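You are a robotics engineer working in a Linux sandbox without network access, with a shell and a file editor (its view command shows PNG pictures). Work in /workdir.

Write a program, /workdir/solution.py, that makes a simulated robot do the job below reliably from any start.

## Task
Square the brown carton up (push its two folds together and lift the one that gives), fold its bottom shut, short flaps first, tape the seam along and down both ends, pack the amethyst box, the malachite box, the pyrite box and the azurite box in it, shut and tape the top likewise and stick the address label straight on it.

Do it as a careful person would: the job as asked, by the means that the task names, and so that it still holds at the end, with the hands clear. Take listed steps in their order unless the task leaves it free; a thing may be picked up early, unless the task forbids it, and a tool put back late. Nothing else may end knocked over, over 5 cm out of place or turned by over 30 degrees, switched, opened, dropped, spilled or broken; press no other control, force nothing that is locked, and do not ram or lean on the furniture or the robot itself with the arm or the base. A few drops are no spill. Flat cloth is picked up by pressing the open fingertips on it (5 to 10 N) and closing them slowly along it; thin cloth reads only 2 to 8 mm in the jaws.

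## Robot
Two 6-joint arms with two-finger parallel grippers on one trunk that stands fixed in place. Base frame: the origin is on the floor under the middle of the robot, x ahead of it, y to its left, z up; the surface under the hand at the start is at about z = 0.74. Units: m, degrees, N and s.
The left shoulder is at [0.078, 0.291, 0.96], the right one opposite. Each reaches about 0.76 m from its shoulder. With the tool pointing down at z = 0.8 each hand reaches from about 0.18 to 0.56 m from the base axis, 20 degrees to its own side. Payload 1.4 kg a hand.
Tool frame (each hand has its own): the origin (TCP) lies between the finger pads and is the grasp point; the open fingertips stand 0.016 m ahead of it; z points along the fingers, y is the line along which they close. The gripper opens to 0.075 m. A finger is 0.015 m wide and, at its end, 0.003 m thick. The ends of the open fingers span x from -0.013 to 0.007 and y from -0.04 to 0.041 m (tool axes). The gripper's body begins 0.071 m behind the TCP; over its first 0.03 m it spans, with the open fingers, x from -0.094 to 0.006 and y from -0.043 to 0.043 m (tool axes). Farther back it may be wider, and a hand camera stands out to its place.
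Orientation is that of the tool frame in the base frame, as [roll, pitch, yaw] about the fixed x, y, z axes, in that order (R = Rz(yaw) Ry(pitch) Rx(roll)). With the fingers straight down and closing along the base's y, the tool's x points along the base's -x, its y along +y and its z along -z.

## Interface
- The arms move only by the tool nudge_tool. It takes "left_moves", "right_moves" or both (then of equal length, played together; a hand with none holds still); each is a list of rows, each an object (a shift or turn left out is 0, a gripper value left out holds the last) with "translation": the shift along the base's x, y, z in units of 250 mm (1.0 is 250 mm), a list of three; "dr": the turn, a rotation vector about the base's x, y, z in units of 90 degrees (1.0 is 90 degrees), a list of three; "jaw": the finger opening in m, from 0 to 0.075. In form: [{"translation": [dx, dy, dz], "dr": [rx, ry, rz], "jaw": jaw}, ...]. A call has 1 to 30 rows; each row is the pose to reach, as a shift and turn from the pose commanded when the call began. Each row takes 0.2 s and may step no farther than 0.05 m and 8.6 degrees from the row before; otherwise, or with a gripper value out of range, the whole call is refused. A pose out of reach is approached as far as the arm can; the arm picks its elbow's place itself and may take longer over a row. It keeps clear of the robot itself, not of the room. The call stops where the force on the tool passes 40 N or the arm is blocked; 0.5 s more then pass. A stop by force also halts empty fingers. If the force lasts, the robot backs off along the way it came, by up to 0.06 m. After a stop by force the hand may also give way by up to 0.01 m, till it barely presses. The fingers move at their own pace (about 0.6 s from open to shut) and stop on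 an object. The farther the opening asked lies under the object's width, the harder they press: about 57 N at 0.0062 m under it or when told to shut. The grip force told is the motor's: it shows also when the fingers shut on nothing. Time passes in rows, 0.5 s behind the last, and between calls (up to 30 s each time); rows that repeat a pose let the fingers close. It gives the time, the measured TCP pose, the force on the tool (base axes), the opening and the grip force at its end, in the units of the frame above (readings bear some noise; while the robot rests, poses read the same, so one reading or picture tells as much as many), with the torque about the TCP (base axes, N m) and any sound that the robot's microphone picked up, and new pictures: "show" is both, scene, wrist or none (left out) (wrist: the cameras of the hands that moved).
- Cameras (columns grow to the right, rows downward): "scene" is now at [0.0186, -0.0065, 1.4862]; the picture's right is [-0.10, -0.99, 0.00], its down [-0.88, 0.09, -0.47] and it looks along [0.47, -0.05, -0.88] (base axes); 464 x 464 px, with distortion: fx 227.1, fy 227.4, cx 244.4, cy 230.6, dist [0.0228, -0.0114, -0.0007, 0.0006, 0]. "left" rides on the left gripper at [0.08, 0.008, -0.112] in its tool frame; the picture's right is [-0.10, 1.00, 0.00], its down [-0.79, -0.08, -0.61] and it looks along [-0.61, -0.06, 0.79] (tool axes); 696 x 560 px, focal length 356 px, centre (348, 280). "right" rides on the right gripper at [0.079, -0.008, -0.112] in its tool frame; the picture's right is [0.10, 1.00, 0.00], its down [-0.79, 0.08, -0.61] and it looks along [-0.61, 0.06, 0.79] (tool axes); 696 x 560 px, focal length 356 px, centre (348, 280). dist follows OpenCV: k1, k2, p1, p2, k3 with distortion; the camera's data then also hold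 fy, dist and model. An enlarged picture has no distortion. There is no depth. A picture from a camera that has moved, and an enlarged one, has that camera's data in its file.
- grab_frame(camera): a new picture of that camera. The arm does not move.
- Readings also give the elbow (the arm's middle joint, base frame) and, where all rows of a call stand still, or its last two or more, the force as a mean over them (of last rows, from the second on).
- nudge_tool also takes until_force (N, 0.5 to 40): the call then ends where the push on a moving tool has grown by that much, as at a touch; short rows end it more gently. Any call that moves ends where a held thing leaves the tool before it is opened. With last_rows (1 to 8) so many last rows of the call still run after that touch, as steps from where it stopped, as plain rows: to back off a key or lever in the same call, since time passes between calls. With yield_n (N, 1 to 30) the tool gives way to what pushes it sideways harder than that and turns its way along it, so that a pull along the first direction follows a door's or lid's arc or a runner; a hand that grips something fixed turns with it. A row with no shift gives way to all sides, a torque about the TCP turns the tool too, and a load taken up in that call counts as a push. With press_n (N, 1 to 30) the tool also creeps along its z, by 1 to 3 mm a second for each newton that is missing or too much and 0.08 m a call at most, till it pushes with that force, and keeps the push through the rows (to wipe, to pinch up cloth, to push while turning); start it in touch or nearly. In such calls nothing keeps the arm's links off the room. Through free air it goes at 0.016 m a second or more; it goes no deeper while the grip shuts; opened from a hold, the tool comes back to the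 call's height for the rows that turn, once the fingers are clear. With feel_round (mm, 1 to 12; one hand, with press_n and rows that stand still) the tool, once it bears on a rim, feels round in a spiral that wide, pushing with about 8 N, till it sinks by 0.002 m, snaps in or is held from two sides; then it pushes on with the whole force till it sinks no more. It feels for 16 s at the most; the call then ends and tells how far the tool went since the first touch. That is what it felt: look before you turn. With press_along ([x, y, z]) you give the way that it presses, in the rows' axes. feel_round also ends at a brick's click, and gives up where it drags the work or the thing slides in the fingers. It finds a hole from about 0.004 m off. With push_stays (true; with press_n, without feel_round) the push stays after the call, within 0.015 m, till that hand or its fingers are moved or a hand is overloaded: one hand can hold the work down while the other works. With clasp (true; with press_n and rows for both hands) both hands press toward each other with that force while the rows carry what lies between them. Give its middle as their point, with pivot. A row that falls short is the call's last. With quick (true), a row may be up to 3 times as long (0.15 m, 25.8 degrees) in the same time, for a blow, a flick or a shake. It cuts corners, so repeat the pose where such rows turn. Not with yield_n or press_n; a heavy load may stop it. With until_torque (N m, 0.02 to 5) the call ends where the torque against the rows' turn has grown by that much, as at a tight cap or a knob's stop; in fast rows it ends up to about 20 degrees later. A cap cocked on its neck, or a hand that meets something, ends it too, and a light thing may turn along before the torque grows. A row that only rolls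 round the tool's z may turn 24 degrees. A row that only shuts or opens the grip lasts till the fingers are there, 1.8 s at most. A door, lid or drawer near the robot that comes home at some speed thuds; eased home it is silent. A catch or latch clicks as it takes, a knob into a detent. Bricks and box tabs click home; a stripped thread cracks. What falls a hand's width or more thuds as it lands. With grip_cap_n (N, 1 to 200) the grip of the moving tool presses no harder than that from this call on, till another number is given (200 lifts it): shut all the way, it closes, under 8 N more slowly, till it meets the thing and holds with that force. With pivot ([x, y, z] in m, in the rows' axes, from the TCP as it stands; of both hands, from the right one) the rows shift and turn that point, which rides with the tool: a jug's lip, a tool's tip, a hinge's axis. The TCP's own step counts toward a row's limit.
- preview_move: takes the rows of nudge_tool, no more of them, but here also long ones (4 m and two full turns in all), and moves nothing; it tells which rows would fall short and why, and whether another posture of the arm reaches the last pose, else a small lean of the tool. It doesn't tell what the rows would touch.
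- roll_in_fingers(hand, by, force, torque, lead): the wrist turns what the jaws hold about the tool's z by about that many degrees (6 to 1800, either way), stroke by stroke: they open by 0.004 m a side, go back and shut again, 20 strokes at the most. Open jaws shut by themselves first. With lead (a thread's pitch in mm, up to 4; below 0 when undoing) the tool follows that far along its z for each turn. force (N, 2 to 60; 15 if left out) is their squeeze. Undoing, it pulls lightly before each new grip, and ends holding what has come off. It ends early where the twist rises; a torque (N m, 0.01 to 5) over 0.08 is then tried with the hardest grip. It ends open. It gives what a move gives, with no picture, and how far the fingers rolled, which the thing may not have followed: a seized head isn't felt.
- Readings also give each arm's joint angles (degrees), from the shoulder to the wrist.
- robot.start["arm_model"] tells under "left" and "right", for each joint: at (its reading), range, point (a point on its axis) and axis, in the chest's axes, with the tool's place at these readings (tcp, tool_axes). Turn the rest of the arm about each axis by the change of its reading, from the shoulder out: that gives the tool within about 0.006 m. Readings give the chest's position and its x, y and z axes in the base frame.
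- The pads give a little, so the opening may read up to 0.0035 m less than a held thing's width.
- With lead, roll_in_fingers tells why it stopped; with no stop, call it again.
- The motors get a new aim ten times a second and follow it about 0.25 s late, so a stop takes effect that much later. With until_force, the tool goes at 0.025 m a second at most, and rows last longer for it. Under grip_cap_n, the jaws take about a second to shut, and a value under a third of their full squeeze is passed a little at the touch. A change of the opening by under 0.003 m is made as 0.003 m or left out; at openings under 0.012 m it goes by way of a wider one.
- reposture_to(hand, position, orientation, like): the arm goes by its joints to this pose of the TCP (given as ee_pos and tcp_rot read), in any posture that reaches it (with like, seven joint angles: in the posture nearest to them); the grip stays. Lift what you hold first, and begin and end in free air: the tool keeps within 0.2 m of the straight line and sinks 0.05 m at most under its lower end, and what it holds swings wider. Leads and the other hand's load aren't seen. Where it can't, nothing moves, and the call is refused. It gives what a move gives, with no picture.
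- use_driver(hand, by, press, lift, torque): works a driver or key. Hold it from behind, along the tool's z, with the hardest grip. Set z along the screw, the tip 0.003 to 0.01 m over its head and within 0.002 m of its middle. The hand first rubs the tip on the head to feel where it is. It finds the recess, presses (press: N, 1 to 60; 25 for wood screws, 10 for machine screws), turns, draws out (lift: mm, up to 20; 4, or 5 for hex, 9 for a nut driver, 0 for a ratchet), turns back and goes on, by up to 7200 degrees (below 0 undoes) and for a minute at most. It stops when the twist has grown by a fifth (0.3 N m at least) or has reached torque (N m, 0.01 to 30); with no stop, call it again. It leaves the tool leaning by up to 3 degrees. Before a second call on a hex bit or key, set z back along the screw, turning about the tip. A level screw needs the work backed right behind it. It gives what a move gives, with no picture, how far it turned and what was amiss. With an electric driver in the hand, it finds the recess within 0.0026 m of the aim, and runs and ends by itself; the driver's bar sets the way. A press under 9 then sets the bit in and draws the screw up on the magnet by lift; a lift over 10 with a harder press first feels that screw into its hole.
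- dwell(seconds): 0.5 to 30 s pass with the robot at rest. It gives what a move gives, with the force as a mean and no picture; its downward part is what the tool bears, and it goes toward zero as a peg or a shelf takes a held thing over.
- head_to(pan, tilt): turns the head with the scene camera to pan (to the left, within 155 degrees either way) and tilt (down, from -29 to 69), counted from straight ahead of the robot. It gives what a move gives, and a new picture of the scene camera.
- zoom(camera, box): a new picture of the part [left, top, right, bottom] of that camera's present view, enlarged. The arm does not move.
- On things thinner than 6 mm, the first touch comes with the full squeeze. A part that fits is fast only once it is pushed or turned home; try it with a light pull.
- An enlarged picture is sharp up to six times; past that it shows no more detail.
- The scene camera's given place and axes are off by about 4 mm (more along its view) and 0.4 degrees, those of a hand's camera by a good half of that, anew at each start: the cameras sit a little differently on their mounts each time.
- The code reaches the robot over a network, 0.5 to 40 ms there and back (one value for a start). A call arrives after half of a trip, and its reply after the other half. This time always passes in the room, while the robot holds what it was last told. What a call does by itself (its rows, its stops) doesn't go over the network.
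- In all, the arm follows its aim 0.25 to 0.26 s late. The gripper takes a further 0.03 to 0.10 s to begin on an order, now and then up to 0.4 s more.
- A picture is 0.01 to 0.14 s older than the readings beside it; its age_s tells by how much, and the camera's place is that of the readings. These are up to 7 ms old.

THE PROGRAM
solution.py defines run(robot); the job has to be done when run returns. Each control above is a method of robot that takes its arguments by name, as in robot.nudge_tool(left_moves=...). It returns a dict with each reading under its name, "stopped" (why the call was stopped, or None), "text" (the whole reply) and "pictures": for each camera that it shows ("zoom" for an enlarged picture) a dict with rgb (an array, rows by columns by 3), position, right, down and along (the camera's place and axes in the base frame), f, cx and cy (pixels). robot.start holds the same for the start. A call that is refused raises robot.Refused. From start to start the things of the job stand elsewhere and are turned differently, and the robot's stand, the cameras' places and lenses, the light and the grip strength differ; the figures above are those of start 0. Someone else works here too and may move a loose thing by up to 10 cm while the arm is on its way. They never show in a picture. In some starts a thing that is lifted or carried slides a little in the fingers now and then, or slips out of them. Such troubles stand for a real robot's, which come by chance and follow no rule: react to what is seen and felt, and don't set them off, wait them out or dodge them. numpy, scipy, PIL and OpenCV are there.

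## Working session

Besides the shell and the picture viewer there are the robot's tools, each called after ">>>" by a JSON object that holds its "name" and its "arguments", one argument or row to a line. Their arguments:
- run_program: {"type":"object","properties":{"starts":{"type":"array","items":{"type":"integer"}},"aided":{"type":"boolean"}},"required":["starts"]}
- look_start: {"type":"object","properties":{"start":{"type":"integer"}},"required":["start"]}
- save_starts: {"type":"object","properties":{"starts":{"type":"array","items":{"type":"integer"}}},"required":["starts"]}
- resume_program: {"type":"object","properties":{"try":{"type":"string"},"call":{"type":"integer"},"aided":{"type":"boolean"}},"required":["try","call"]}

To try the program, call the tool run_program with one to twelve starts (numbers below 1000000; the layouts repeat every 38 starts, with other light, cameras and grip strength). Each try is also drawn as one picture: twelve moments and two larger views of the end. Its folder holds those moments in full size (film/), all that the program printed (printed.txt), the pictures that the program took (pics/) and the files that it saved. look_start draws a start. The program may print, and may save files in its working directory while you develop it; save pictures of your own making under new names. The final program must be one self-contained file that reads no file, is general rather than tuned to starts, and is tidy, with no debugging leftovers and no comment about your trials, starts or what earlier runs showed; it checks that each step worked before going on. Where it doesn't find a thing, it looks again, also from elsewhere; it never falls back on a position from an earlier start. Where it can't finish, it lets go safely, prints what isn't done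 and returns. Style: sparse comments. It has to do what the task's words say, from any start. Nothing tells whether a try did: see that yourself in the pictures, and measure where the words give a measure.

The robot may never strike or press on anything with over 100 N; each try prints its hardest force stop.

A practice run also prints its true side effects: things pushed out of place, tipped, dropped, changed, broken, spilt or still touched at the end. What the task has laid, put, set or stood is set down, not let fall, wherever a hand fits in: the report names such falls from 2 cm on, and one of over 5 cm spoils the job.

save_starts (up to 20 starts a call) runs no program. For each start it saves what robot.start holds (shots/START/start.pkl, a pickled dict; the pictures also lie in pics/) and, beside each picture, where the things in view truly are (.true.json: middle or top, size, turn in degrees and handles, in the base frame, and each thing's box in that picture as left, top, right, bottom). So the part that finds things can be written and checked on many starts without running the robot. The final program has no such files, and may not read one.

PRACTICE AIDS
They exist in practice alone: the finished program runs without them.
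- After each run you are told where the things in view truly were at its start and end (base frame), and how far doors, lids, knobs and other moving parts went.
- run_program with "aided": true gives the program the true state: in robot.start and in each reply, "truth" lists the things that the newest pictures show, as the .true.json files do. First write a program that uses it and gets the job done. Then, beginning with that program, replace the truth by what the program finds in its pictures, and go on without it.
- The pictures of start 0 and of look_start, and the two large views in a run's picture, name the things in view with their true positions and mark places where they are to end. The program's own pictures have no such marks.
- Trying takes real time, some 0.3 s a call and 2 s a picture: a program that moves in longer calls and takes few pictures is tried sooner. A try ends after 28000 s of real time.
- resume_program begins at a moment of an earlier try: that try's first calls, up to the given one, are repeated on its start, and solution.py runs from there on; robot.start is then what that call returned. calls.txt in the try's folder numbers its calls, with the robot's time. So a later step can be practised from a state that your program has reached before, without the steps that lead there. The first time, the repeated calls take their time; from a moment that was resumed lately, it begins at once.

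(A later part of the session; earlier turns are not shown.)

```bash
cd /workdir && cat src/c_things.py src/e_job.py
```

```text
# ------------------------------------------------------------------ things

LENGTH, WIDTH, WALL, FLAP, CARD = 0.213, 0.143, 0.096, 0.07, 0.004
BOX = vec(0.062, 0.046, 0.034)
LABEL, LABEL_Z = vec(0.114, 0.076, 0.001), 0.815
ROLL, ROLLER, HANDLE = vec(0.037, 0.0075, 0), vec(0.142, -0.051, 0), vec(-0.093, -0.017, 0)
ROLLER_RADIUS = 0.0115
PLATE = [vec(x, y, -0.028) for x, y in ((-0.039, 0.022), (0.064, 0.024), (0.143, -0.046), (0.137, -0.056), (0.094, -0.046), (-0.037, -0.036))]
# How the tape gun can lie: its roll, its pitch and the height of its middle. It leans only while a hand holds it.
LIES = {'flat': (0, 0, 0.769), 'flipped': (180, 4.5, 0.767), 'roller up': (-90, 20.7, 0.789), 'roller down': (90, 6.7, 0.786),
        'leaning': (-103, 20.7, 0.794)}
NEAR, RIGHT, FAR, LEFT = range(4)
UNFOLDED, TUCKED, AJAR, SHUT = (0, 0, 0, 0), (0, 98, 0, 98), (45, 98, 45, 98), (90, 90, 90, 90)


@dataclass(frozen=True, eq=False)
class Thing:
    """Something that lies on the table; parts() are cuboids about its middle, x along its yaw."""
    centre: np.ndarray
    yaw: float

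    @property
    def ahead(self):
        return heading(self.yaw)

    @property
    def right(self):
        return heading(self.yaw - 90)

    def place(self, local):
        return self.centre + np.asarray(local) @ rot(UP, self.yaw).T

    def blocks(self):
        return [(self.place(c), half, rot(UP, self.yaw) @ R) for c, half, R in self.bulk()]

    def bulk(self):
        return self.parts()

    def marks(self):
        return []

    def solids(self):
        return self.parts()

    def differs(self, other, shift, turn):
        return apart(self.centre, other.centre) > shift or abs(wrap(self.yaw - other.yaw)) > turn


def polygon(corners):
    return list(zip(corners, corners[1:] + corners[:1]))


def rectangle(x, y, z):
    return polygon([vec(x, y, z), vec(-x, y, z), vec(-x, -y, z), vec(x, -y, z)])


def circle(centre, radius):
    return polygon([centre + heading(a) * radius for a in range(0, 360, 15)])


class Box(Thing):
    def parts(self):
        return [block(UP * (TABLE + BOX[2] / 2), BOX, 0)]

    def marks(self):
        return rectangle(0.026, 0.0145, TABLE + BOX[2])


class Label(Thing):
    """The label on its feeder; it overhangs at its back end."""

    def parts(self):
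        return [block(UP * LABEL_Z, LABEL, 0)]

    def bulk(self):
        return self.parts() + [block((0.026, 0, TABLE + 0.0375), (0.118, 0.12, 0.075), 0)]


@dataclass(frozen=True, eq=False)
class Gun(Thing):
    """The tape gun. In its own axes x leads from the handle to the roller, and z away from its steel plate."""
    lie: str = 'flat'

    @property
    def tilt(self):
        return rot(EY, -LIES[self.lie][1]) @ rot(EX, LIES[self.lie][0])

    @property
    def axes(self):
        return rot(UP, self.yaw) @ self.tilt

    def local(self, point):
        return point @ self.tilt.T + UP * LIES[self.lie][2]

    def at(self, point=np.zeros(3), up=0.0):
        return self.place(self.local(point)) + UP * up

    def tilted(self, *blocks):
        return [(self.local(centre), half, self.tilt @ R) for centre, half, R in blocks]

    def parts(self):
        return self.tilted(block(HANDLE, (0.12, 0.022, 0.026), 0))

    def marks(self):
        lines = circle(ROLL + UP * 0.025, 0.055) + circle(ROLL + UP * 0.026, 0.036)
        if self.lie != 'flat':
            lines += circle(ROLL - UP * 0.025, 0.055) + polygon(PLATE)
            lines += [(ROLLER + heading(a) * ROLLER_RADIUS + UP * z, ROLLER + heading(a + 60) * ROLLER_RADIUS + UP * z)
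                      for a in range(0, 360, 60) for z in (-0.025, 0.025)]
        return [(self.local(p), self.local(q)) for p, q in lines]

    def solids(self):
        roll = [block(ROLL, (0.1, 0.042, 0.049), a) for a in (0, 45, 90, 135)]
        plate = block((0.015, -0.008, -0.027), (0.1, 0.056, 0.002), 0), block((0.09, -0.02, -0.027), (0.1, 0.022, 0.002), -36)
        return self.parts() + (self.tilted(*roll, *plate) if self.lie != 'flat' else [])

    def bulk(self):
        roll = [block(ROLL, (0.112, 0.047, 0.058), a) for a in (0, 45, 90, 135)]
        plate = [block((0.015, -0.008, -0.027), (0.135, 0.08, 0.026), 0)] * (self.lie != 'flat')
        return self.parts() + self.tilted(*roll, block((0.125, -0.025, 0), (0.08, 0.08, 0.058), 0), *plate)


@dataclass(frozen=True, eq=False)
class Carton(Thing):
    """Flat or lying, its open ends point along its yaw; standing, its long walls face that way.

    turned: its bottom is the far or lower end. skew: how far it is out of square. flaps: the angles of the upper ones.
    """
    stance: str = 'flat'
    turned: bool = False
    skew: float = 0.0
    flaps: tuple = UNFOLDED

    @property
    def hinge(self):
        return {'bottom up': 0.907, 'upright': 0.839}[self.stance]

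    @property
    def is_open(self):
        return self.stance == 'upright' and self.flaps == UNFOLDED

    @property
    def middle(self):
        return level(self.centre, TABLE + (CARD + WIDTH * cos(self.skew)) / 2 if self.stance == 'lying' else self.hinge - 0.0485)

    def at(self, right=0.0, ahead=0.0, up=0.0):
        """A point counted from the middle between the hinges of the upper long flaps."""
        return self.place((ahead, -right, self.hinge + up))

    def parts(self):
        if self.stance == 'flat':
            return [block(UP * (TABLE + 0.0055), (WALL + 2 * FLAP, 0.353, 0.011), 0)]
        axis, across = (EX, -UP) if self.stance == 'lying' else (UP, EX)
        across = (across * cos(self.skew) + EY * sin(self.skew)) * WIDTH / 2
        corners = [UP * self.middle[2] + across * a + EY * b * LENGTH / 2 for a, b in ((-1, 1), (-1, -1), (1, -1), (1, 1))]
        return tube(corners, axis, self.flaps, SHUT if self.stance == 'upright' else UNFOLDED)

    def marks(self):
        if self.stance != 'flat':
            return []
        y, z = -0.035 if self.turned else 0.035, TABLE + 0.011
        return [(vec(x * 0.05, y + d, z), vec(x * 0.114, y + d, z)) for x in (1, -1) for d in (0.003, -0.003)]

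    def bulk(self):
        corners = np.array([c + R @ (half * s) for c, half, R in self.parts() for s in CORNERS])
        low, high = corners.min(axis=0), corners.max(axis=0)
        return [block((low + high) / 2, high - low, 0)]


CORNERS = np.array(list(itertools.product((1.0, -1.0), repeat=3)))


def tube(corners, axis, upper, lower):
    """The four walls between these corners, each followed by its two flaps at the given angles."""
    parts = []
    for k in range(4):
        p, q = corners[k], corners[(k + 1) % 4]
        along, middle, half = unit(q - p), (p + q) / 2, np.linalg.norm(q - p) / 2
        inward = np.cross(axis, along)
        inward = inward * np.sign(inward @ (np.mean(corners, axis=0) - middle))
        reach = 0.0485 if k % 2 == 0 else 0.0445
        parts.append((middle, vec(half, CARD / 2, WALL / 2), np.column_stack([along, inward, axis])))
        for out, angle in ((axis, upper[k]), (-axis, lower[k])):
            way = out * cos(angle) + inward * sin(angle)
            parts.append((middle + out * reach + way * FLAP / 2, vec(half - 0.003, CARD / 2, FLAP / 2),
                          np.column_stack([along, np.cross(way, along), way])))
    return parts


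# --------------------------------------------------------------------- job

BOXES = ('amethyst', 'malachite', 'pyrite', 'azurite')
HEAD = (-10, 58)


class Job:
    """What is known of the things, and the ways to look at them."""

    def __init__(self, robot):
        self.robot, self.bot = robot, Bot(robot)
        self.camera = self.carton = self.label = self.gun = self.gun_home = self.gun_from = self.gun_grip = self.spot = None
        self.boxes, self.packed, self.held_box = {}, [], None
        self.others, self.label_state, self.label_side, self.label_flip = [], 'on its feeder', 0, 1
        self.table_from = 0.0
        self.attempt = 0
        self.berth = 0  # mm of extra clearance, after something has stopped the fingers at a box

    def blocks(self, *but):
        things = [self.carton, self.label, self.gun, *self.boxes.values()]
        return [k for thing in things if thing is not None and thing not in but for k in thing.blocks()]

    def travel(self, goal, *but, pace=0.04):
        self.bot.travel(goal, self.blocks(*but), pace)

    def park(self, *hands):
        self.travel({h: (*links(h, PARK)[4:], None) for h in hands or HANDS})

    def turn_head(self, pan, tilt):
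        self.camera = Picture(self.bot.note(self.robot.head_to(pan=pan, tilt=tilt))['pictures']['scene'])

    def shade(self):
        middles, radii = [], []
        for h in HANDS:
            pose = self.bot.read(h)
            shoulder, elbow = links(h, joints(h, *pose)[0])[:2]
            hand = self.bot.balls(h, pose)
            middles += [hand[0], np.linspace(shoulder, elbow, 7), np.linspace(elbow, hand[0][-7], 4)]
            radii += [hand[1] + 0.005, np.full(7, 0.062), np.linspace(0.075, 0.045, 4)]
        return np.vstack(middles), np.concatenate(radii)

    def look(self, P, span):
        """An enlarged picture by the head's camera of so many metres round a point."""
        half = int(np.clip(self.camera.scale(P) * span / 2, 39, 230))
        u, v = (int(np.clip(c, half, 464 - half)) for c in self.camera.pixel(P))
        reply = self.bot.note(self.robot.zoom(camera='scene', box=[u - half, v - half, u + half, v + half]))
        return Picture(reply['pictures']['zoom'], self.shade())

    def look_from(self, hand):
        data = dict(self.bot.note(self.robot.grab_frame(camera=hand))['pictures'][hand])
        data['position'] = vec(*data['position']) - self.bot.offset[hand]
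        fingers = np.vstack([hand_balls(self.bot.width(hand))[7:], *self.bot.load[hand]])
        p, R = self.bot.read(hand)
        return Picture(data, (p - self.bot.offset[hand] + fingers[:, :3] @ R.T, fingers[:, 3]))

    def views(self):
        """Pictures of the table by the head's camera, then with the head turned, then by the hands' of what is hidden from it."""
        yield [self.look((x, y, TABLE), 0.6) for x, y in ((0.46, 0.22), (0.45, -0.15), (0.47, -0.5))]
        pics = []
        for pan in (15, -35):
            self.turn_head(pan, 52)
            pics += [self.look((x, y, TABLE), 0.6) for x, y in ((0.3, 0.35), (0.6, 0.2), (0.6, -0.3), (0.3, -0.3))]
        self.turn_head(*HEAD)
        yield pics
        if self.spot is not None:
            behind = self.carton.centre + vec(0.15, 0.05, 0), self.carton.centre + vec(0.15, -0.1, 0), self.label.centre + vec(0.13, 0.03, 0)
            inside = [stow_pose(self.bot, PACKING_GRIPS[0], self.carton, 1, *OVER_CARTON)] if self.carton.is_open else []
            for goal in inside + [self.vantage(level(P, 0.77)) for P in behind]:
                self.travel(goal)
                pics = [self.look_from(hand) for hand in goal]
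                self.park(*goal)
                yield pics

    def vantage(self, P):
        """The goal from which a hand's camera has the best view of a place."""
        blocks, rated = self.blocks() + [TABLE_TOP], []
        for hand, yaw, lean, side, far in itertools.product(HANDS, range(-120, 121, 20), (-15, 0, 15), (-40, -20, 0, 20, 40), (0.27, 0.33)):
            R = down(yaw, lean, side)
            eye = P - R @ vec(-0.61, 0, 0.79) * far
            pose = self.bot.pose(hand, eye, R, 0.075, vec(0.08, 0, -0.112))
            safe = min(room(hand, pose), 1000 * gap(*self.bot.balls(hand, pose), blocks) - 25, 6)
            rated.append((safe + 100 * min(0.02, gap(np.linspace(P, eye, 12)[1:], 0, blocks)) + 10 * (eye[2] - P[2]) / far, {hand: pose}))
        return max(rated, key=lambda r: r[0])[1]

    def search(self, finders, may_miss=()):
        """Runs each finder on the views till it has its thing."""
        found = {}
        for pics in self.views():
            found.update({name: finder(pics) for name, finder in finders.items() if found.get(name) is None})
            missing = [name for name, thing in found.items() if thing is None and name not in may_miss]
            if not missing:
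                return found
        raise Trouble('not found: ' + ', '.join(missing))

    def find(self, name, finder, last, span):
        """Looks for a thing where it was, then with the arms out of the way, then all over the table."""
        thing = finder([self.look(level(last.centre, 0.77), span)])
        if thing is None:
            self.park()
            thing = finder([self.look(level(last.centre, 0.77), span + 0.2)]) or self.search({name: finder})[name]
        return thing

    def see_carton(self, *others, **state):
        """Finds the carton as it should be, or else as one of the other guesses; gives the picture."""
        guess = replace(self.carton, **state)
        pic = self.look(level(guess.centre, 0.85), 0.42)
        carton, score = fit_carton(pic, guess, False)
        if score < (0.5 if others else 0.4):
            wide = self.look(level(guess.centre, 0.85), 0.56)
            other, better = max((fit_carton(wide, each, True) for each in (guess, *others)), key=lambda t: t[1])
            if better > score + 0.03 * (other.stance == carton.stance and not carton.differs(other, 0.01, 5)):
                pic, carton, score = wide, other, better
        if score < 0.33:
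            raise Trouble('the carton is not as expected')
        self.carton, self.others = carton, []
        return pic

    def expect(self, carton, *others):
        self.carton, self.others = carton, [self.carton, *others]

    def recognise(self):
        """Finds the carton after a step that may have gone otherwise."""
        if self.carton.flaps[NEAR] > 0 and self.carton.stance != 'lying':
            self.others += [replace(self.carton, flaps=flaps) for flaps in (AJAR, SHUT) if flaps != self.carton.flaps]
        self.see_carton(*self.others)

    def boxes_stay(self):
        """Whether the boxes on the table still lie where they did, as far as they can be seen."""
        if not self.boxes:
            return True
        pic = self.look(level(np.mean([box.centre for box in self.boxes.values()], axis=0), 0.77), 0.6)
        return all(shows_box(pic, name, box, self.carton.blocks() + self.label.blocks()) for name, box in self.boxes.items())

    def look_round(self):
        """With the arms out of the way, finds all that lies on the table, and which boxes are in the open carton."""
        self.park()
        is_open = self.carton is not None and self.carton.is_open
        pic = self.see_carton() if is_open else None
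        may_miss = self.packed + [name for name in BOXES if is_open and lies_inside(pic, self.carton, name)]
        finders = {name: functools.partial(find_box, name=name) for name in BOXES if is_open or name not in self.packed}
        found = self.search({**finders, 'tape gun': find_gun, **({'label': find_label} if self.label_state == 'on its feeder' else {})}, may_miss)
        self.boxes = {name: found[name] for name in finders
                      if found[name] is not None and not (is_open and distance(found[name].centre, self.carton) < 0)}
        self.packed = [name for name in BOXES if name not in self.boxes]
        self.gun, self.label = found['tape gun'], found.get('label', self.label)
        if self.carton is None:
            self.carton = self.search({'carton': find_flat})['carton']
        if self.carton.stance == 'flat':
            self.carton = self.find('carton', find_flat, self.carton, 0.6)

    def hover(self, goal, height):
        """Brings the hands over a goal that depends on the carton, and looks till both agree."""
        for _ in range(3):
            before = self.carton
            self.travel({h: raised(pose, height) for h, pose in goal().items()})
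            self.bot.settle(*goal())
            self.see_carton()
            if not before.differs(self.carton, 0.02, 10):
                return
        raise Trouble('the carton does not stay put')


def survey(job):
    job.bot.travel({h: (*links(h, PARK)[4:], None) for h in HANDS}, [block((0.55, 0, TABLE), (0.7, 1.4, 0.2), 0)])
    job.turn_head(*HEAD)
    job.look_round()
    job.gun_home, job.label_side = job.gun, -1 if job.carton.turned else 1
    nearest = min(thing.centre[0] for thing in (job.carton, *job.boxes.values()))
    job.table_from = find_table_edge(job.look((0.28, 0.03, TABLE), 0.65), min(nearest - 0.01, 0.38))
    job.spot = work_spot(job)


def calibrate(job):
    """Shows the fingertips to the head's camera, which tells how its view lies to each arm's readings."""
    bot, offsets = job.bot, {h: [] for h in HANDS}
    for x, y in ((0.0, 0.05), (0.03, 0.09), (-0.02, 0.07), (0.04, 0.04)):
        job.travel({h: bot.pose(h, job.spot + vec(x, y * s - 0.03, 0.815), down(0, 0, -35 * s), 0) for h, s in SIDE.items()})
        bot.settle(*HANDS)
        pic = job.look((bot.point('left') + bot.point('right')) / 2, 0.3)
        for h in HANDS:
            seen = find_tip(pic, bot.point(h), bot.read(h)[1])
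            if seen is not None:
                offsets[h].append(level(bot.point(h) - seen))
        if all(len(found) >= 2 for found in offsets.values()):
            break
    if not all(offsets.values()):
        raise Trouble('the fingertips are not to be seen')
    bot.offset = {h: bot.offset[h] + np.median(found, axis=0) for h, found in offsets.items()}


def distance(P, thing):
    return gap(level(P, TABLE + 0.006)[None], 0, [(c, half + UP, R) for c, half, R in thing.blocks()])


def work_spot(job):
    """Where the carton can stand and turn, within reach of both arms and with few boxes in the way."""
    def cost(P):
        return (sum(distance(P, box) < 0.15 for box in job.boxes.values()) + 5 * abs(P[0] - 0.37) + 2 * abs(P[1] + 0.07)
                + 100 * max(0, apart(P, (0.06, 0.3)) - 0.52) + 300 * max(0, job.table_from + 0.085 - P[0])
                + 300 * max(0, 0.16 - distance(P, job.label)) + 100 * max(0, 0.15 - distance(P, job.gun)))
    return min((vec(x, y, 0) for x in np.arange(0.34, 0.475, 0.01) for y in np.arange(-0.17, 0.005, 0.01)), key=cost)
```

```bash
cd /workdir && cat src/f_open.py
```

```text
# ------------------------------------------------------ opening the carton

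class Folds:
    """Fingertips at both folds of the flat carton.

    It only gives to a push between its two layers. At the fold that stays, closed tips on the table meet that
    height; at the other, the hand leans with its fingers a little apart, one on the table and one at the fold.
    """
    JAW = 0.012

    def __init__(self, bot, carton, along, lean=26):
        self.bot, self.carton, self.along, self.lean = bot, carton, along, lean
        self.stay, self.lift = ('right', 'left') if carton.turned else ('left', 'right')
        self.side = SIDE[self.stay]
        self.across = carton.right * self.side
        self.foot = carton.place((along, 0, TABLE)) - self.across * 0.175
        self.at = {self.stay: vec(-0.003, -0.003 * self.side, 0.016), self.lift: vec(-0.003, (self.JAW / 2 + 0.003) * self.side, 0.016)}
        self.floor = {self.stay: 0.003, self.lift: 0.008}

    def points(self, angle, out=0.0):
        fold = self.foot + self.across * (0.21 + 0.14 * cos(angle) + out) + UP * 0.14 * sin(angle)
        return {self.stay: self.foot - self.across * out + UP * self.floor[self.stay], self.lift: fold + UP * self.floor[self.lift]}

    def pose(self, hand, P, side, force):
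        return self.bot.pose(hand, P, down(self.carton.yaw, 0, -side * SIDE[hand]), self.JAW * (hand == self.lift), self.at[hand], force)

    def goal(self, angle, force=0.0, out=0.0, up=0.0, bear=0.0):
        P = self.points(angle, out)
        push = unit(P[self.stay] - P[self.lift]) * force - UP * bear * 0.6 * (angle == 0)
        return {self.stay: self.pose(self.stay, P[self.stay] + UP * up, np.interp(angle, (30, 80), (26, 34)), self.across * force - UP * bear),
                self.lift: self.pose(self.lift, P[self.lift] + UP * up, self.lean, push)}

    def corner(self, angle, force, up=0.0):
        """The lifting hand alone, bearing down on its fold once that is past square."""
        push = -(UP + self.across * 0.35 * (angle < 125)) * force
        return {self.lift: self.pose(self.lift, self.points(angle)[self.lift] + UP * up, np.interp(angle, (92, 125), (self.lean, 12)), push)}

    def span(self):
        return np.linalg.norm(self.bot.point('left', self.at['left']) - self.bot.point('right', self.at['right']))

    def reach(self):
        return least_room(self.goal(0, out=0.02, up=0.04), self.goal(0, 8, bear=5), self.goal(6, 21, bear=5), self.goal(92, 4),
                          self.goal(92, out=0.025, up=0.02), self.corner(120, 6), self.corner(138, 6))


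def between(a, b, t):
    return replace(a, centre=a.centre + (b.centre - a.centre) * t, yaw=a.yaw + (b.yaw - a.yaw) * t)


def opened(flat):
    return replace(flat, centre=flat.centre + flat.right * (0.07 if flat.turned else -0.07), stance='lying')


def plan_folds(job):
    """Where the flat is best opened, and the balls that fill the room which this takes."""
    bot, flat, stand = job.bot, job.carton, gun_stand(job)
    side = -1 if flat.turned else 1
    ideal = job.spot + vec(0.02, -0.03 - 0.07 * side, 0)
    rim = dots(rectangle(0.118, 0.177, TABLE + 0.005), 0.025)[0]
    leaning = np.array([(x, (0.18 + d) * side, TABLE + d) for x in np.linspace(-0.118, 0.118, 9) for d in (0.015, 0.033, 0.055, 0.075)])

    def rate(there, along):
        folds = Folds(bot, there, along)
        clasp = Clasp(opened(there).middle, there.yaw, -22 if there.centre[0] < 0.36 else -10).goal(bot, out=0.025, up=0.03)
        card = np.vstack([between(flat, there, t).place(rim) for t in (0.35, 0.7, 1)] + [there.place(leaning)])
        middles, radii = bot.sweep(folds.goal(0, out=0.02))
        balls = np.vstack([middles, card]), np.r_[radii, np.full(len(card), -0.006)]
        reach = min(folds.reach(), least_room(clasp) + 4)
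        label, gun, aside = (300 * max(0, 0.016 - gap(*balls, thing.blocks())) for thing in (job.label, job.gun, stand))
        cost = (sum(gap(*balls, box.blocks()) < 0.012 for box in job.boxes.values())
                + label + min(gun, 1.2 + aside) + 0.3 * max(0, 10 - reach) + max(0, 4 - reach)
                + 100 * max(0, job.table_from + 0.07 - min(there.centre[0], folds.foot[0] + 0.045))
                + 4 * apart(there.centre, ideal) + 0.01 * abs(there.yaw) + 3 * abs(along) + 0.4 * (there is not flat)
                + 12 * max(0, 0.36 - there.centre[0]))
        return cost, folds, balls
    places = [flat] + [replace(flat, centre=ideal + vec(x, y, 0), yaw=yaw) for x in np.arange(-0.08, 0.061, 0.02)
                       for y in np.arange(-0.1, 0.101, 0.02) for yaw in (-12, 0, 12)]
    return min((rate(there, along) for there in places for along in (-0.035, 0)), key=lambda r: r[0])[1:]


def on_flat(bot, flat, force=np.zeros(3), up=0.0):
    """Closed fingertips on top of the flat carton."""
    goal = {}
    for h, s in SIDE.items():
        P = flat.place((-0.03, 0.075 * s, TABLE + 0.013 + up))
        more = np.clip((apart(P, (0.06, 0.3 * s)) - 0.45) * 8, 0, 1)
        lean = np.interp(P[0], (0.29, 0.38), (-12, 8)) + 12 * more
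        goal[h] = bot.pose(h, P, down(0, lean, -(22 + 6 * more) * s), 0, vec(0, 0, 0.016), force)
    return goal


def slide_flat(job, there):
    bot, flat = job.bot, job.carton
    job.travel(on_flat(bot, flat, up=0.03))
    bot.settle(*HANDS)
    press = -UP * 4
    drag = press + (there.centre - flat.centre) / max(apart(there.centre, flat.centre), 0.02) * 3.5
    bot.go(on_flat(bot, flat), on_flat(bot, flat, press), step=0.008)
    bot.go(*[on_flat(bot, between(flat, there, t), drag) for t in np.linspace(0, 1, 5)], step=0.01)
    bot.go(on_flat(bot, there, press / 2), on_flat(bot, there), on_flat(bot, there, up=0.04), step=0.01)
    job.carton = there


def come_to_folds(job):
    """Makes room, slides the flat to its place and brings the hands over its folds."""
    for _ in range(5):
        folds, balls = plan_folds(job)
        if gap(*balls, job.gun.blocks()) < min(0.012, gap(*balls, gun_stand(job).blocks()) - 0.004):
            move_gun(job, gun_stand(job))
            job.look_round()
        if clear_boxes(job, balls):
            continue
        for _ in range(3):
            if job.carton.differs(folds.carton, 0.009, 4):
                slide_flat(job, folds.carton)
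            job.travel(folds.goal(0, out=0.02, up=0.06))
            job.bot.settle(*HANDS)
            job.carton, score = fit(job.look(level(job.carton.centre, 0.76), 0.55), job.carton, 0.04, 10)
            if score < 0.42 or not job.carton.differs(folds.carton, 0.011, 5):
                break
        if score >= 0.42 and job.boxes_stay():
            return Folds(job.bot, job.carton, folds.along, (26, 24, 28, 22, 27)[job.attempt % 5])
        job.look_round()
    raise Trouble('there is no room to open the carton')


def push_open(job):
    bot, folds = job.bot, come_to_folds(job)
    stay, lift = folds.stay, folds.lift

    def give_up(why, *angles):
        bot.go(*[folds.goal(a, 6, bear=2) for a in angles], folds.goal(0), folds.goal(0, out=0.015), step=0.012)
        raise Trouble(why)
    bot.go(folds.goal(0, out=0.02, up=0.012), hold=1)
    bot.go(folds.goal(0, out=0.02, up=-0.008), step=0.007)
    felt = {h: bot.point(h, folds.at[h])[2] - TABLE for h in HANDS}
    if any(felt[h] > folds.floor[h] + 0.007 + 0.002 * job.attempt for h in HANDS):
        raise Trouble('something lies under the fingers')
    folds.floor = felt
    bot.go(folds.goal(0, 2, bear=2.5), folds.goal(0, 5, bear=3), folds.goal(0, 8, bear=5), step=0.008)
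    flat = folds.span()
    for angle, force, bear in ((5, 14, 5), (6, 20 + min(job.attempt, 3), 5), (16, 17, 4), (30, 12, 3), (45, 8, 2)):
        if folds.span() < 0.312 - 0.0005 * angle:
            give_up('a finger slipped off its fold')
        bot.go(folds.goal(angle, force, bear=bear), step=0.012, turn=4)
    if flat - folds.span() < 0.012:
        give_up('the carton did not open', 30, 15, 0)
    bot.go(*[folds.goal(angle, force, bear=2) for angle, force in ((60, 6), (75, 5), (92, 4))], step=0.012, turn=4)
    job.expect(opened(job.carton))

    # Leaned well past square for a while, the creases spring back to square.
    corner = folds.corner
    bot.go(corner(94, 9), step=0.01, hold=2)
    bot.go({stay: folds.goal(92, out=0.012)[stay]}, {stay: folds.goal(92, out=0.025, up=0.05)[stay]})
    job.park(stay)
    bot.go(corner(105, 8), corner(120, 6), corner(132, 6), corner(138, 6), step=0.012)
    bot.wait(10)
    bot.go(corner(125, 3), corner(110, 0, 0.002), corner(95, 0, 0.004), corner(85, 0, 0.008), corner(80, 0, 0.05), step=0.012)


def square_up(job):
    if job.carton.stance == 'flat':
        push_open(job)
    job.park()
    job.see_carton()


@dataclass(frozen=True, eq=False)
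class Clasp:
    """Closed fingertips on both end walls.

    pitch turns the hands about the line between them. The right one is set off by askew and the left one
    against it, so that their push shears the carton.
    """
    point: np.ndarray
    yaw: float
    pitch: float = 0.0
    askew: tuple = (0, 0, 0)

    def goal(self, bot, force=0.0, out=0.0, up=0.0, bear=0.0):
        goal, turn = {}, rot(UP, self.yaw)
        for h, s in SIDE.items():
            P = self.point + turn @ (EY * (LENGTH / 2 + 0.0025 + out) - self.askew) * s + UP * up
            goal[h] = bot.pose(h, P, turn @ rot(EY, self.pitch) @ down(0, 0, -32 * s), 0, vec(0, -0.003 * s, 0.015),
                               turn @ EY * -s * force + UP * bear)
        return goal

    def reach(self, bot):
        return least_room(self.goal(bot, out=0.035, up=0.03), self.goal(bot, out=0.025), self.goal(bot, 3.5))


def best_pitch(bot, *cartons):
    return max((-14, -6, -22, 2, 10), key=lambda pitch: min(8, *(Clasp(each.middle, each.yaw, pitch).reach(bot) for each in cartons)))


def take_by_ends(job, grip, force, **how):
    """Clasps the carton at a point that is counted from its middle."""
    def clasp():
        return Clasp(job.carton.middle + rot(UP, job.carton.yaw) @ grip, job.carton.yaw, **how)
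    bot = job.bot
    job.hover(lambda: clasp().goal(bot, out=0.025), 0.03)
    bot.go(clasp().goal(bot, out=0.02))
    bot.settle(*HANDS)
    bot.go(clasp().goal(bot), clasp().goal(bot, force), step=0.008)
    return clasp()


def let_go(bot, clasp):
    bot.go(clasp.goal(bot), clasp.goal(bot, out=0.025), step=0.01)
    bot.go(clasp.goal(bot, out=0.035, up=0.03))


def slide(job, moved, askew=(0, 0, 0)):
    pitch = best_pitch(job.bot, job.carton, moved)
    take_by_ends(job, np.zeros(3), 3, pitch=pitch, askew=askew)
    job.expect(moved)
    there = Clasp(moved.middle, moved.yaw, pitch, askew)
    job.bot.go(there.goal(job.bot, 3), step=0.01, turn=3)
    let_go(job.bot, there)
    job.see_carton()


@dataclass(frozen=True, eq=False)
class Raising:
    """The left hand, come aslant, on the upper flap at the near end of the lying carton, which it stands up there."""
    lying: Carton
    there: Carton
    aslant: float
    LEAD = 25

    def stage(self, angle, up):
        """The carton's middle and turn. Up to the hand's own lead it rises on its edge; from there on it hangs free."""
        corner = vec(self.there.middle[2] - TABLE, 0, -(WIDTH + CARD) / 2)
        t = max(0, (angle - self.LEAD) / (90 - self.LEAD))
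        tipped = self.lying.middle + rot(UP, self.lying.yaw) @ (corner - rot(EY, min(angle, self.LEAD)) @ corner)
        middle = level(tipped + (self.there.middle - tipped) * t, TABLE - (rot(EY, angle) @ corner)[2] + 0.02 + up)
        return middle, rot(UP, self.lying.yaw * (1 - t))

    def goal(self, bot, angle, up=0.0, back=0.0, jaw=None):
        middle, turn = self.stage(angle, up)
        R = turn @ rot(EY, max(angle, self.LEAD)) @ frame(heading(self.aslant), UP)
        return {'left': bot.pose('left', middle + turn @ rot(EY, angle) @ vec(-0.088, 0.025, WIDTH / 2) - R[:, 2] * back, R, jaw)}

    def reach(self, bot):
        return least_room(self.goal(bot, 0, 0, 0.075, 0.07), self.goal(bot, 0, -0.012, 0, 0.07), self.goal(bot, 92, 0.016))

    def clearance(self, blocks):
        """How far the far end keeps from the blocks on its way; hanging, it trails the hand."""
        rim = np.array([(self.there.middle[2] - TABLE, y, z) for y in np.linspace(-0.108, 0.108, 9) for z in np.linspace(-0.073, 0.073, 7)])
        stages = [(angle, *self.stage(angle, -0.005)) for angle in (0, 25, 45, 60, 75, 90)]
        return gap(np.vstack([middle + rim @ (turn @ rot(EY, angle)).T + EX * 0.025 * (angle > 45) for angle, middle, turn in stages]), 0, blocks)


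def best_raising(job, lying, stance):
    there = replace(lying, centre=job.spot, yaw=0, skew=0, stance=stance, flaps=UNFOLDED if stance == 'upright' else lying.flaps)
    return max((Raising(lying, there, aslant) for aslant in (-45, -51, -57)), key=lambda raising: min(raising.reach(job.bot), 12))


def lying_place(job):
    """Where the carton can lie clear of the other things, and be stood up again."""
    rim, others = dots(rectangle(0.118, 0.108, LABEL_Z) + rectangle(0.118, 0.108, 0.76), 0.02)[0], job.blocks(job.carton)

    def cost(lying):
        raising = best_raising(job, lying, 'bottom up')
        return (0.5 * max(0, 3 - raising.reach(job.bot)) + 20 * apart(lying.centre, job.spot + EX * 0.025)
                + 300 * max(0, 0.015 - min(gap(lying.place(rim), 0, others), raising.clearance(others) + 0.005))
                + 300 * max(0, job.table_from + 0.135 - lying.centre[0]))
    return min((replace(job.carton, centre=job.spot + vec(x, y, 0), yaw=0, skew=0, stance='lying')
                for x in (0.015, 0.025, 0.035, 0.045, 0.055) for y in (0, -0.02, -0.04, -0.06)), key=cost)


def lay_down(job):
    """Tips the standing carton ahead on to its far wall.

    The wrists turn just as fast as it rises on its edge, so it is all one whether it turns with them or swings between
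    the fingertips.
    """
    bot, force, there = job.bot, 3.5, replace(lying_place(job), turned=False)
    grip = vec(-0.028, 0, -0.007 if job.carton.flaps[NEAR] > 45 else 0.004)
    end = there.middle + rot(EY, 90) @ grip
    edge = level(there.middle - EX * (WALL / 2 + FLAP), TABLE)

    def arc(angle):
        return edge + rot(EY, angle - 90) @ (end - edge)

    def utmost(point, yaw, pitches):
        fine = [p for p in pitches if least_room(Clasp(point, yaw, p).goal(bot, out=0.03, up=0.03)) > 4]
        return fine[0] if fine else pitches[-1]
    first = utmost(job.carton.middle + rot(UP, job.carton.yaw) @ grip, job.carton.yaw, np.arange(-39, -10, 3))
    turn = min(57, utmost(end, 0, np.arange(21, 0, -3)) - first)
    start = take_by_ends(job, grip, force, pitch=first)
    # With its heavy end swinging under, the shut carton may go all the way round.
    job.expect(there, *[replace(there, stance='upright', flaps=UNFOLDED)] * (there.flaps[NEAR] > 45))
    rise = [Clasp(level(start.point + (arc(46) - start.point) * t, arc(min(turn * t, 42))[2] + 0.01), start.yaw * (1 - t), first + turn * t)
            for t in np.linspace(0, 1, 9)[1:]]
    bot.go(*[clasp.goal(bot, force, bear=0.25) for clasp in rise], step=0.008, turn=4)
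    roll = [Clasp(P, 0, first + turn) for P in (arc(46), arc(58), arc(72) - UP * 0.003, end + UP * 0.018, end - vec(0.025, 0, 0.003))]
    for clasp in roll:
        bot.go(clasp.goal(bot, force, bear=-0.5), step=0.008)
    let_go(bot, roll[-1])
    job.recognise()
    if job.carton.stance == 'bottom up':
        raise Trouble('the carton did not tip over')


def raise_up(job, stance):
    """Stands the lying carton on its far end."""
    bot, lead = job.bot, Raising.LEAD
    raising = best_raising(job, job.carton, stance)
    if (raising.reach(bot) < 2 or raising.clearance(job.blocks(job.carton)) < 0.005) and job.carton.differs(lying_place(job), 0.012, 6):
        slide(job, lying_place(job))
        job.park('right')
        raising = best_raising(job, job.carton, stance)
    job.hover(lambda: replace(raising, lying=job.carton).goal(bot, 0, 0, 0.075, 0.07), 0)
    hold = functools.partial(replace(raising, lying=job.carton).goal, bot)
    bot.go(hold(0, -0.008, 0.05))
    bot.settle('left')
    bot.go(hold(0, -0.012), step=0.012)
    bot.grip('left', 0, rows=7, grip_cap_n=9)
    job.expect(raising.there)
    bot.go(hold(lead / 3), hold(lead * 2 / 3), hold(lead), step=0.008)
    if not 0.0005 < bot.grip('left', 0, grip_cap_n=30) < 0.008:
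        raise Trouble('the flap is not in the fingers')
    for angles in ((lead, 40, 50), (60, 70), (80,)):
        bot.go(*[hold(a, 0.016) for a in angles], step=0.01, turn=4)
    bot.go(hold(92, 0.006), hold(90, -0.018), step=0.006, turn=4, hold=1)
    bot.go(hold(90, -0.018, jaw=0.03), hold=3)
    bot.go(hold(90, -0.012, 0.065), step=0.012)
    job.recognise()
    if job.carton.stance == 'lying':
        raise Trouble('the carton does not stand')


def stand_up(job):
    """A carton that lay with its bottom away from the robot needs two more quarter turns."""
    while job.carton.stance == 'lying' or job.carton.turned:
        if job.carton.stance == 'lying':
            raise_up(job, 'bottom up')
        else:
            lay_down(job)
    straighten(job)


def turn_upright(job):
    if job.carton.stance == 'bottom up':
        straighten(job)
        lay_down(job)
    if job.carton.stance == 'lying':
        raise_up(job, 'upright')


def straighten(job, yaw=0.0, within=7.0):
    """Slides the standing carton back to the work spot, and square, where it has drifted."""
    for _ in range(3):
        skew = job.carton.skew
        if not job.carton.differs(Thing(job.spot, yaw), 0.018, within) and -5 < skew < 12:
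            return
        askew = EX * (0.018 if skew < -3 else 0.005 * (job.carton.stance == 'bottom up' and skew < 6))
        slide(job, replace(job.carton, centre=job.spot, yaw=yaw, skew=0), askew)


def cheeks(bot, M, yaw, force=0.0, out=0.0):
    """Closed fingertips on both long walls, for any yaw from 0 to -180."""
    def through(*values):
        return np.interp(-yaw, (0, 90, 180), values)
    more = max(0, M[0] - 0.39) * 250
    axes = {'left': down(through(0, -10, 0), through(22, 18, 25 + more), through(-33, -35, -47)),
            'right': down(0, through(5 + more, 10, 22), 33)}
    return {h: bot.pose(h, M - heading(yaw) * SIDE[h] * (WIDTH / 2 + 0.008 + out) - UP * 0.018, axes[h], 0,
                        force=heading(yaw) * SIDE[h] * force) for h in HANDS}


def turn_round(job):
    """Turns the shut carton till its taped end is on the left."""
    bot = job.bot

    def taped_yaw():
        pic = job.see_carton()
        return job.carton.yaw - 180 * (not seam_is_taped(pic, job.carton, (0.07, 0.09)))
    if job.attempt and wrap(taped_yaw() + 90) < -50:
        return straighten(job)
    yaw = wrap(taped_yaw() + 90) - 90 if job.attempt else job.carton.yaw
    job.hover(lambda: cheeks(bot, job.carton.at(), yaw + wrap(job.carton.yaw - yaw, 180), out=0.025), 0.045)
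    M, yaw = job.carton.at(), yaw + wrap(job.carton.yaw - yaw, 180)
    there = level(job.spot, M[2])
    bot.go(cheeks(bot, M, yaw, out=0.025))
    bot.settle(*HANDS)
    job.carton = replace(job.carton, yaw=90)
    job.expect(replace(job.carton, centre=job.spot, yaw=2))
    bot.go(cheeks(bot, M, yaw), cheeks(bot, M, yaw, 3), step=0.012)
    bot.go(*[cheeks(bot, M + (there - M) * t, yaw + (-196 - yaw) * t, 3) for t in np.linspace(0, 1, 30)[1:]], turn=7)
    free = cheeks(bot, there, -196, out=0.02)
    bot.go(free, {h: raised(pose, 0.045) for h, pose in free.items()}, step=0.015)
    job.park()
    job.recognise()
    if abs(wrap(taped_yaw() + 180)) > 40:
        raise Trouble('the carton did not turn round')
    straighten(job)
```

```bash
cd /workdir && cat runs/105_start23/log.txt | cut -c1-260; cat tools/gundry.py
```

```text
== 0 survey t=0.0
  cam [11 -6] flat [339 -59] 41 False spot [370 -70] edge 0.18 gun [377 -445] 37
== 1 calibrate t=6.9
  offsets [12 -4 0] [6 3 0]
== 2 square_up t=16.4
   take pyrite Grip(hand='left', turn=0, lean=-15, side=-10, depth=0.012) [-7 -5 -3] 0.8 [0 0 0]
   !! reach push_open<square_up left -7 [ 25.  16. 152.  -8.  74.  53.]
   !! reach push_open<square_up left -7 [ 25.  16. 152.  -8.  74.  53.]
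   !! reach push_open<square_up left -26 [ 25.  22. 152. -15.  74.  53.]
   !! reach push_open<square_up left -26 [ 25.  22. 152. -15.  74.  53.]
   !! reach push_open<square_up left -26 [ 25.  22. 152. -15.  74.  53.]
  TROUBLE: a move fell short: row 1 (row 1: the arm would meet the robot's body; short by 0.007 m and 0.0 degrees)
   !! reach push_open<square_up left -7 [ 25.  17. 151.  -7.  73.  51.]
   !! reach push_open<square_up left -7 [ 25.  17. 151.  -7.  73.  51.]
   !! reach push_open<square_up left -22 [ 25.  23. 151. -13.  73.  51.]
   !! reach push_open<square_up left -22 [ 25.  23. 151. -13.  73.  51.]
   !! reach push_open<square_up left -22 [ 25.  23. 151. -13.  73.  51.]
  TROUBLE: a move fell short: row 1 (row 1: the arm would meet the robot's body; short by 0.007 m and 0.0 degrees)
   !! reach push_open<square_up left -7 [ 23.  18. 149.  -6.  72.  48.]
   !! reach push_open<square_up left -17 [ 23.  21. 149. -10.  72.  48.]
   !! reach push_open<square_up left -17 [ 23.  21. 149. -10.  72.  48.]
   !! reach push_open<square_up left -17 [ 23.  23. 149. -12.  72.  48.]
  TROUBLE: a move fell short: row 1 (row 1: the arm would meet the robot's body; short by 0.006 m and 0.0 degrees)
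   !! reach draw_back<try_to<let_go_safely<recover left 0 [ 23.  16. 148.  -3.  72.  47.]
   !! reach push_open<square_up left -7 [ 23.  19. 147.  -4.  71.  46.]
   !! reach push_open<square_up left -11 [ 23.  20. 147.  -6.  71.  46.]
   !! reach push_open<square_up left -11 [ 23.  22. 147.  -8.  71.  46.]
   !! reach push_open<square_up left -11 [ 23.  24. 148. -10.  71.  46.]
  TROUBLE: a move fell short: row 1 (row 1: the arm would meet the robot's body; short by 0.007 m and 0.0 degrees)
   !! reach draw_back<try_to<let_go_safely<recover left -2 [ 23.  17. 147.  -3.  71.  46.]
   !! reach push_open<square_up left -7 [ 23.  19. 147.  -3.  71.  45.]
   !! reach push_open<square_up left -10 [ 23.  24. 147.  -9.  71.  45.]
   !! reach push_open<square_up left -10 [ 23.  24. 147.  -9.  71.  45.]
   !! reach push_open<square_up left -10 [ 23.  24. 147.  -9.  71.  45.]
  TROUBLE: a move fell short: row 1 (row 1: the arm would meet the robot's body; short by 0.007 m and 0.0 degrees)
   !! reach draw_back<try_to<let_go_safely<recover left -2 [ 23.  17. 147.  -2.  71.  45.]
   !! reach push_open<square_up left -6 [ 22.  19. 146.  -3.  71.  44.]
   !! reach push_open<square_up left -6 [ 22.  21. 146.  -5.  71.  44.]
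   !! reach push_open<square_up left -6 [ 22.  25. 146.  -8.  71.  44.]
   !! reach push_open<square_up left -4 [ 23.  24. 145.  -7.  71.  45.]
   !! reach give_up<push_open<square_up left -5 [ 23.  21. 145.  -4.  71.  45.]
  TROUBLE: a finger slipped off its fold
   !! reach draw_back<try_to<let_go_safely<recover left -3 [ 23.  19. 145.  -1.  71.  45.]
  TROUBLE: a finger slipped off its fold
   !! reach push_open<square_up left 0 [ 20.  21. 143.   1.  69.  38.]
   !! reach push_open<square_up left 0 [ 20.  22. 143.  -1.  69.  38.]
   !! reach give_up<push_open<square_up left 1 [ 21.  22. 142.  -0.  69.  39.]
  TROUBLE: a finger slipped off its fold
  TROUBLE: a finger slipped off its fold
FAILED Trouble('gave up')
 y-78 t0 W? B?/?/?/0 T?/?/?/?
# gundry.py N seed: righting and carrying of guns that lie anywhere, on a perfect robot
import sys; ARGS=sys.argv[1:]; sys.argv=sys.argv[:1]
exec(open('/workdir/tools/dry.py').read().rsplit('for s in map',1)[0].replace("src=src.replace('raise Trouble(','(')","src=src.replace(\"raise Trouble('the tape gun cannot\",\"RAISE('the tape gun cannot\").replace('raise Trouble(','(')"))
EV=[]
_p0=Bot.play
def _p1(self,paths,**o):
    if 'right' in paths:
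        for p in paths['right']:
            g=gap(*self.balls('right',p),JOB.carton.blocks())
            if g<0: note_bad('carton',g*1000)
    _p0(self,paths,**o)
Bot.play=_p1
_sh=shove_gun
def shove_gun(job,f,a,*w):
    _sh(job,f,a,*w); g=job.gun; b=w[-1]
    if g.lie in CARRYING: job.gun=replace(g,centre=g.centre+level(b-a)); EV.append('drag')
    else:
        w=unit(level(b-a)); job.gun=Gun(g.centre+w*0.135,g.yaw-20,'flat' if w@g.axes[:,2]<0 else 'flipped'); EV.append('push>'+job.gun.lie)
_sg=see_gun
def see_gun(job):
    _sg(job)
    if job.gun.lie=='leaning': job.gun=replace(job.gun,lie='roller up'); EV.append('edge')
_tg=take_gun
def take_gun(job,grip): EV.append('take'); _tg(job,grip)
def trial(seed):
    global JOB
    r=np.random.default_rng(seed); s=int(r.integers(38)); job=JOB=mkjob(s); BAD.clear(); EV.clear(); job.table_from=EDGE[s]
    job.gun=job.gun_home=Gun(vec(0.5,-0.5,0),10); job.spot=work_spot(job); job.boxes={}
    job.carton=Carton(job.spot,0,r.choice(['bottom up','upright']),flaps=AJAR)
    while True:
        g=Gun(vec(r.uniform(0.28,0.62),r.uniform(-0.58,-0.25),0),r.uniform(-180,180),r.choice(['flat','flipped','flipped','roller up','roller down']))
        if gap(g.at(GUN_BALLS[:,:3]),GUN_BALLS[:,3],job.carton.blocks())>0.005 and g.at(ROLL)[0]>job.table_from+0.03 and g.at(HANDLE-EX*0.06)[0]>0.18: break
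    job.gun=g; t=time.time(); res='ok'
    try: move_gun(job,gun_stand(job)); take_gun(job,WORKING); carry_gun(job,*head_down(job.carton,0.2,TABLE+0.055-job.carton.hinge)); put_gun(job,gun_stand(job))
    except Trouble as e: res='TROUBLE '+str(e)
    print(seed,g.lie,np.round(g.centre[:2],2),round(g.yaw),'edge',job.table_from,'spot',np.round(job.spot[:2],2),' '.join(EV),res,f'{time.time()-t:.0f}s',*[f'\n        {k} {v}' for k,v in BAD.items()],flush=True)
for seed in range(int(ARGS[0]),int(ARGS[1])): trial(seed)
```

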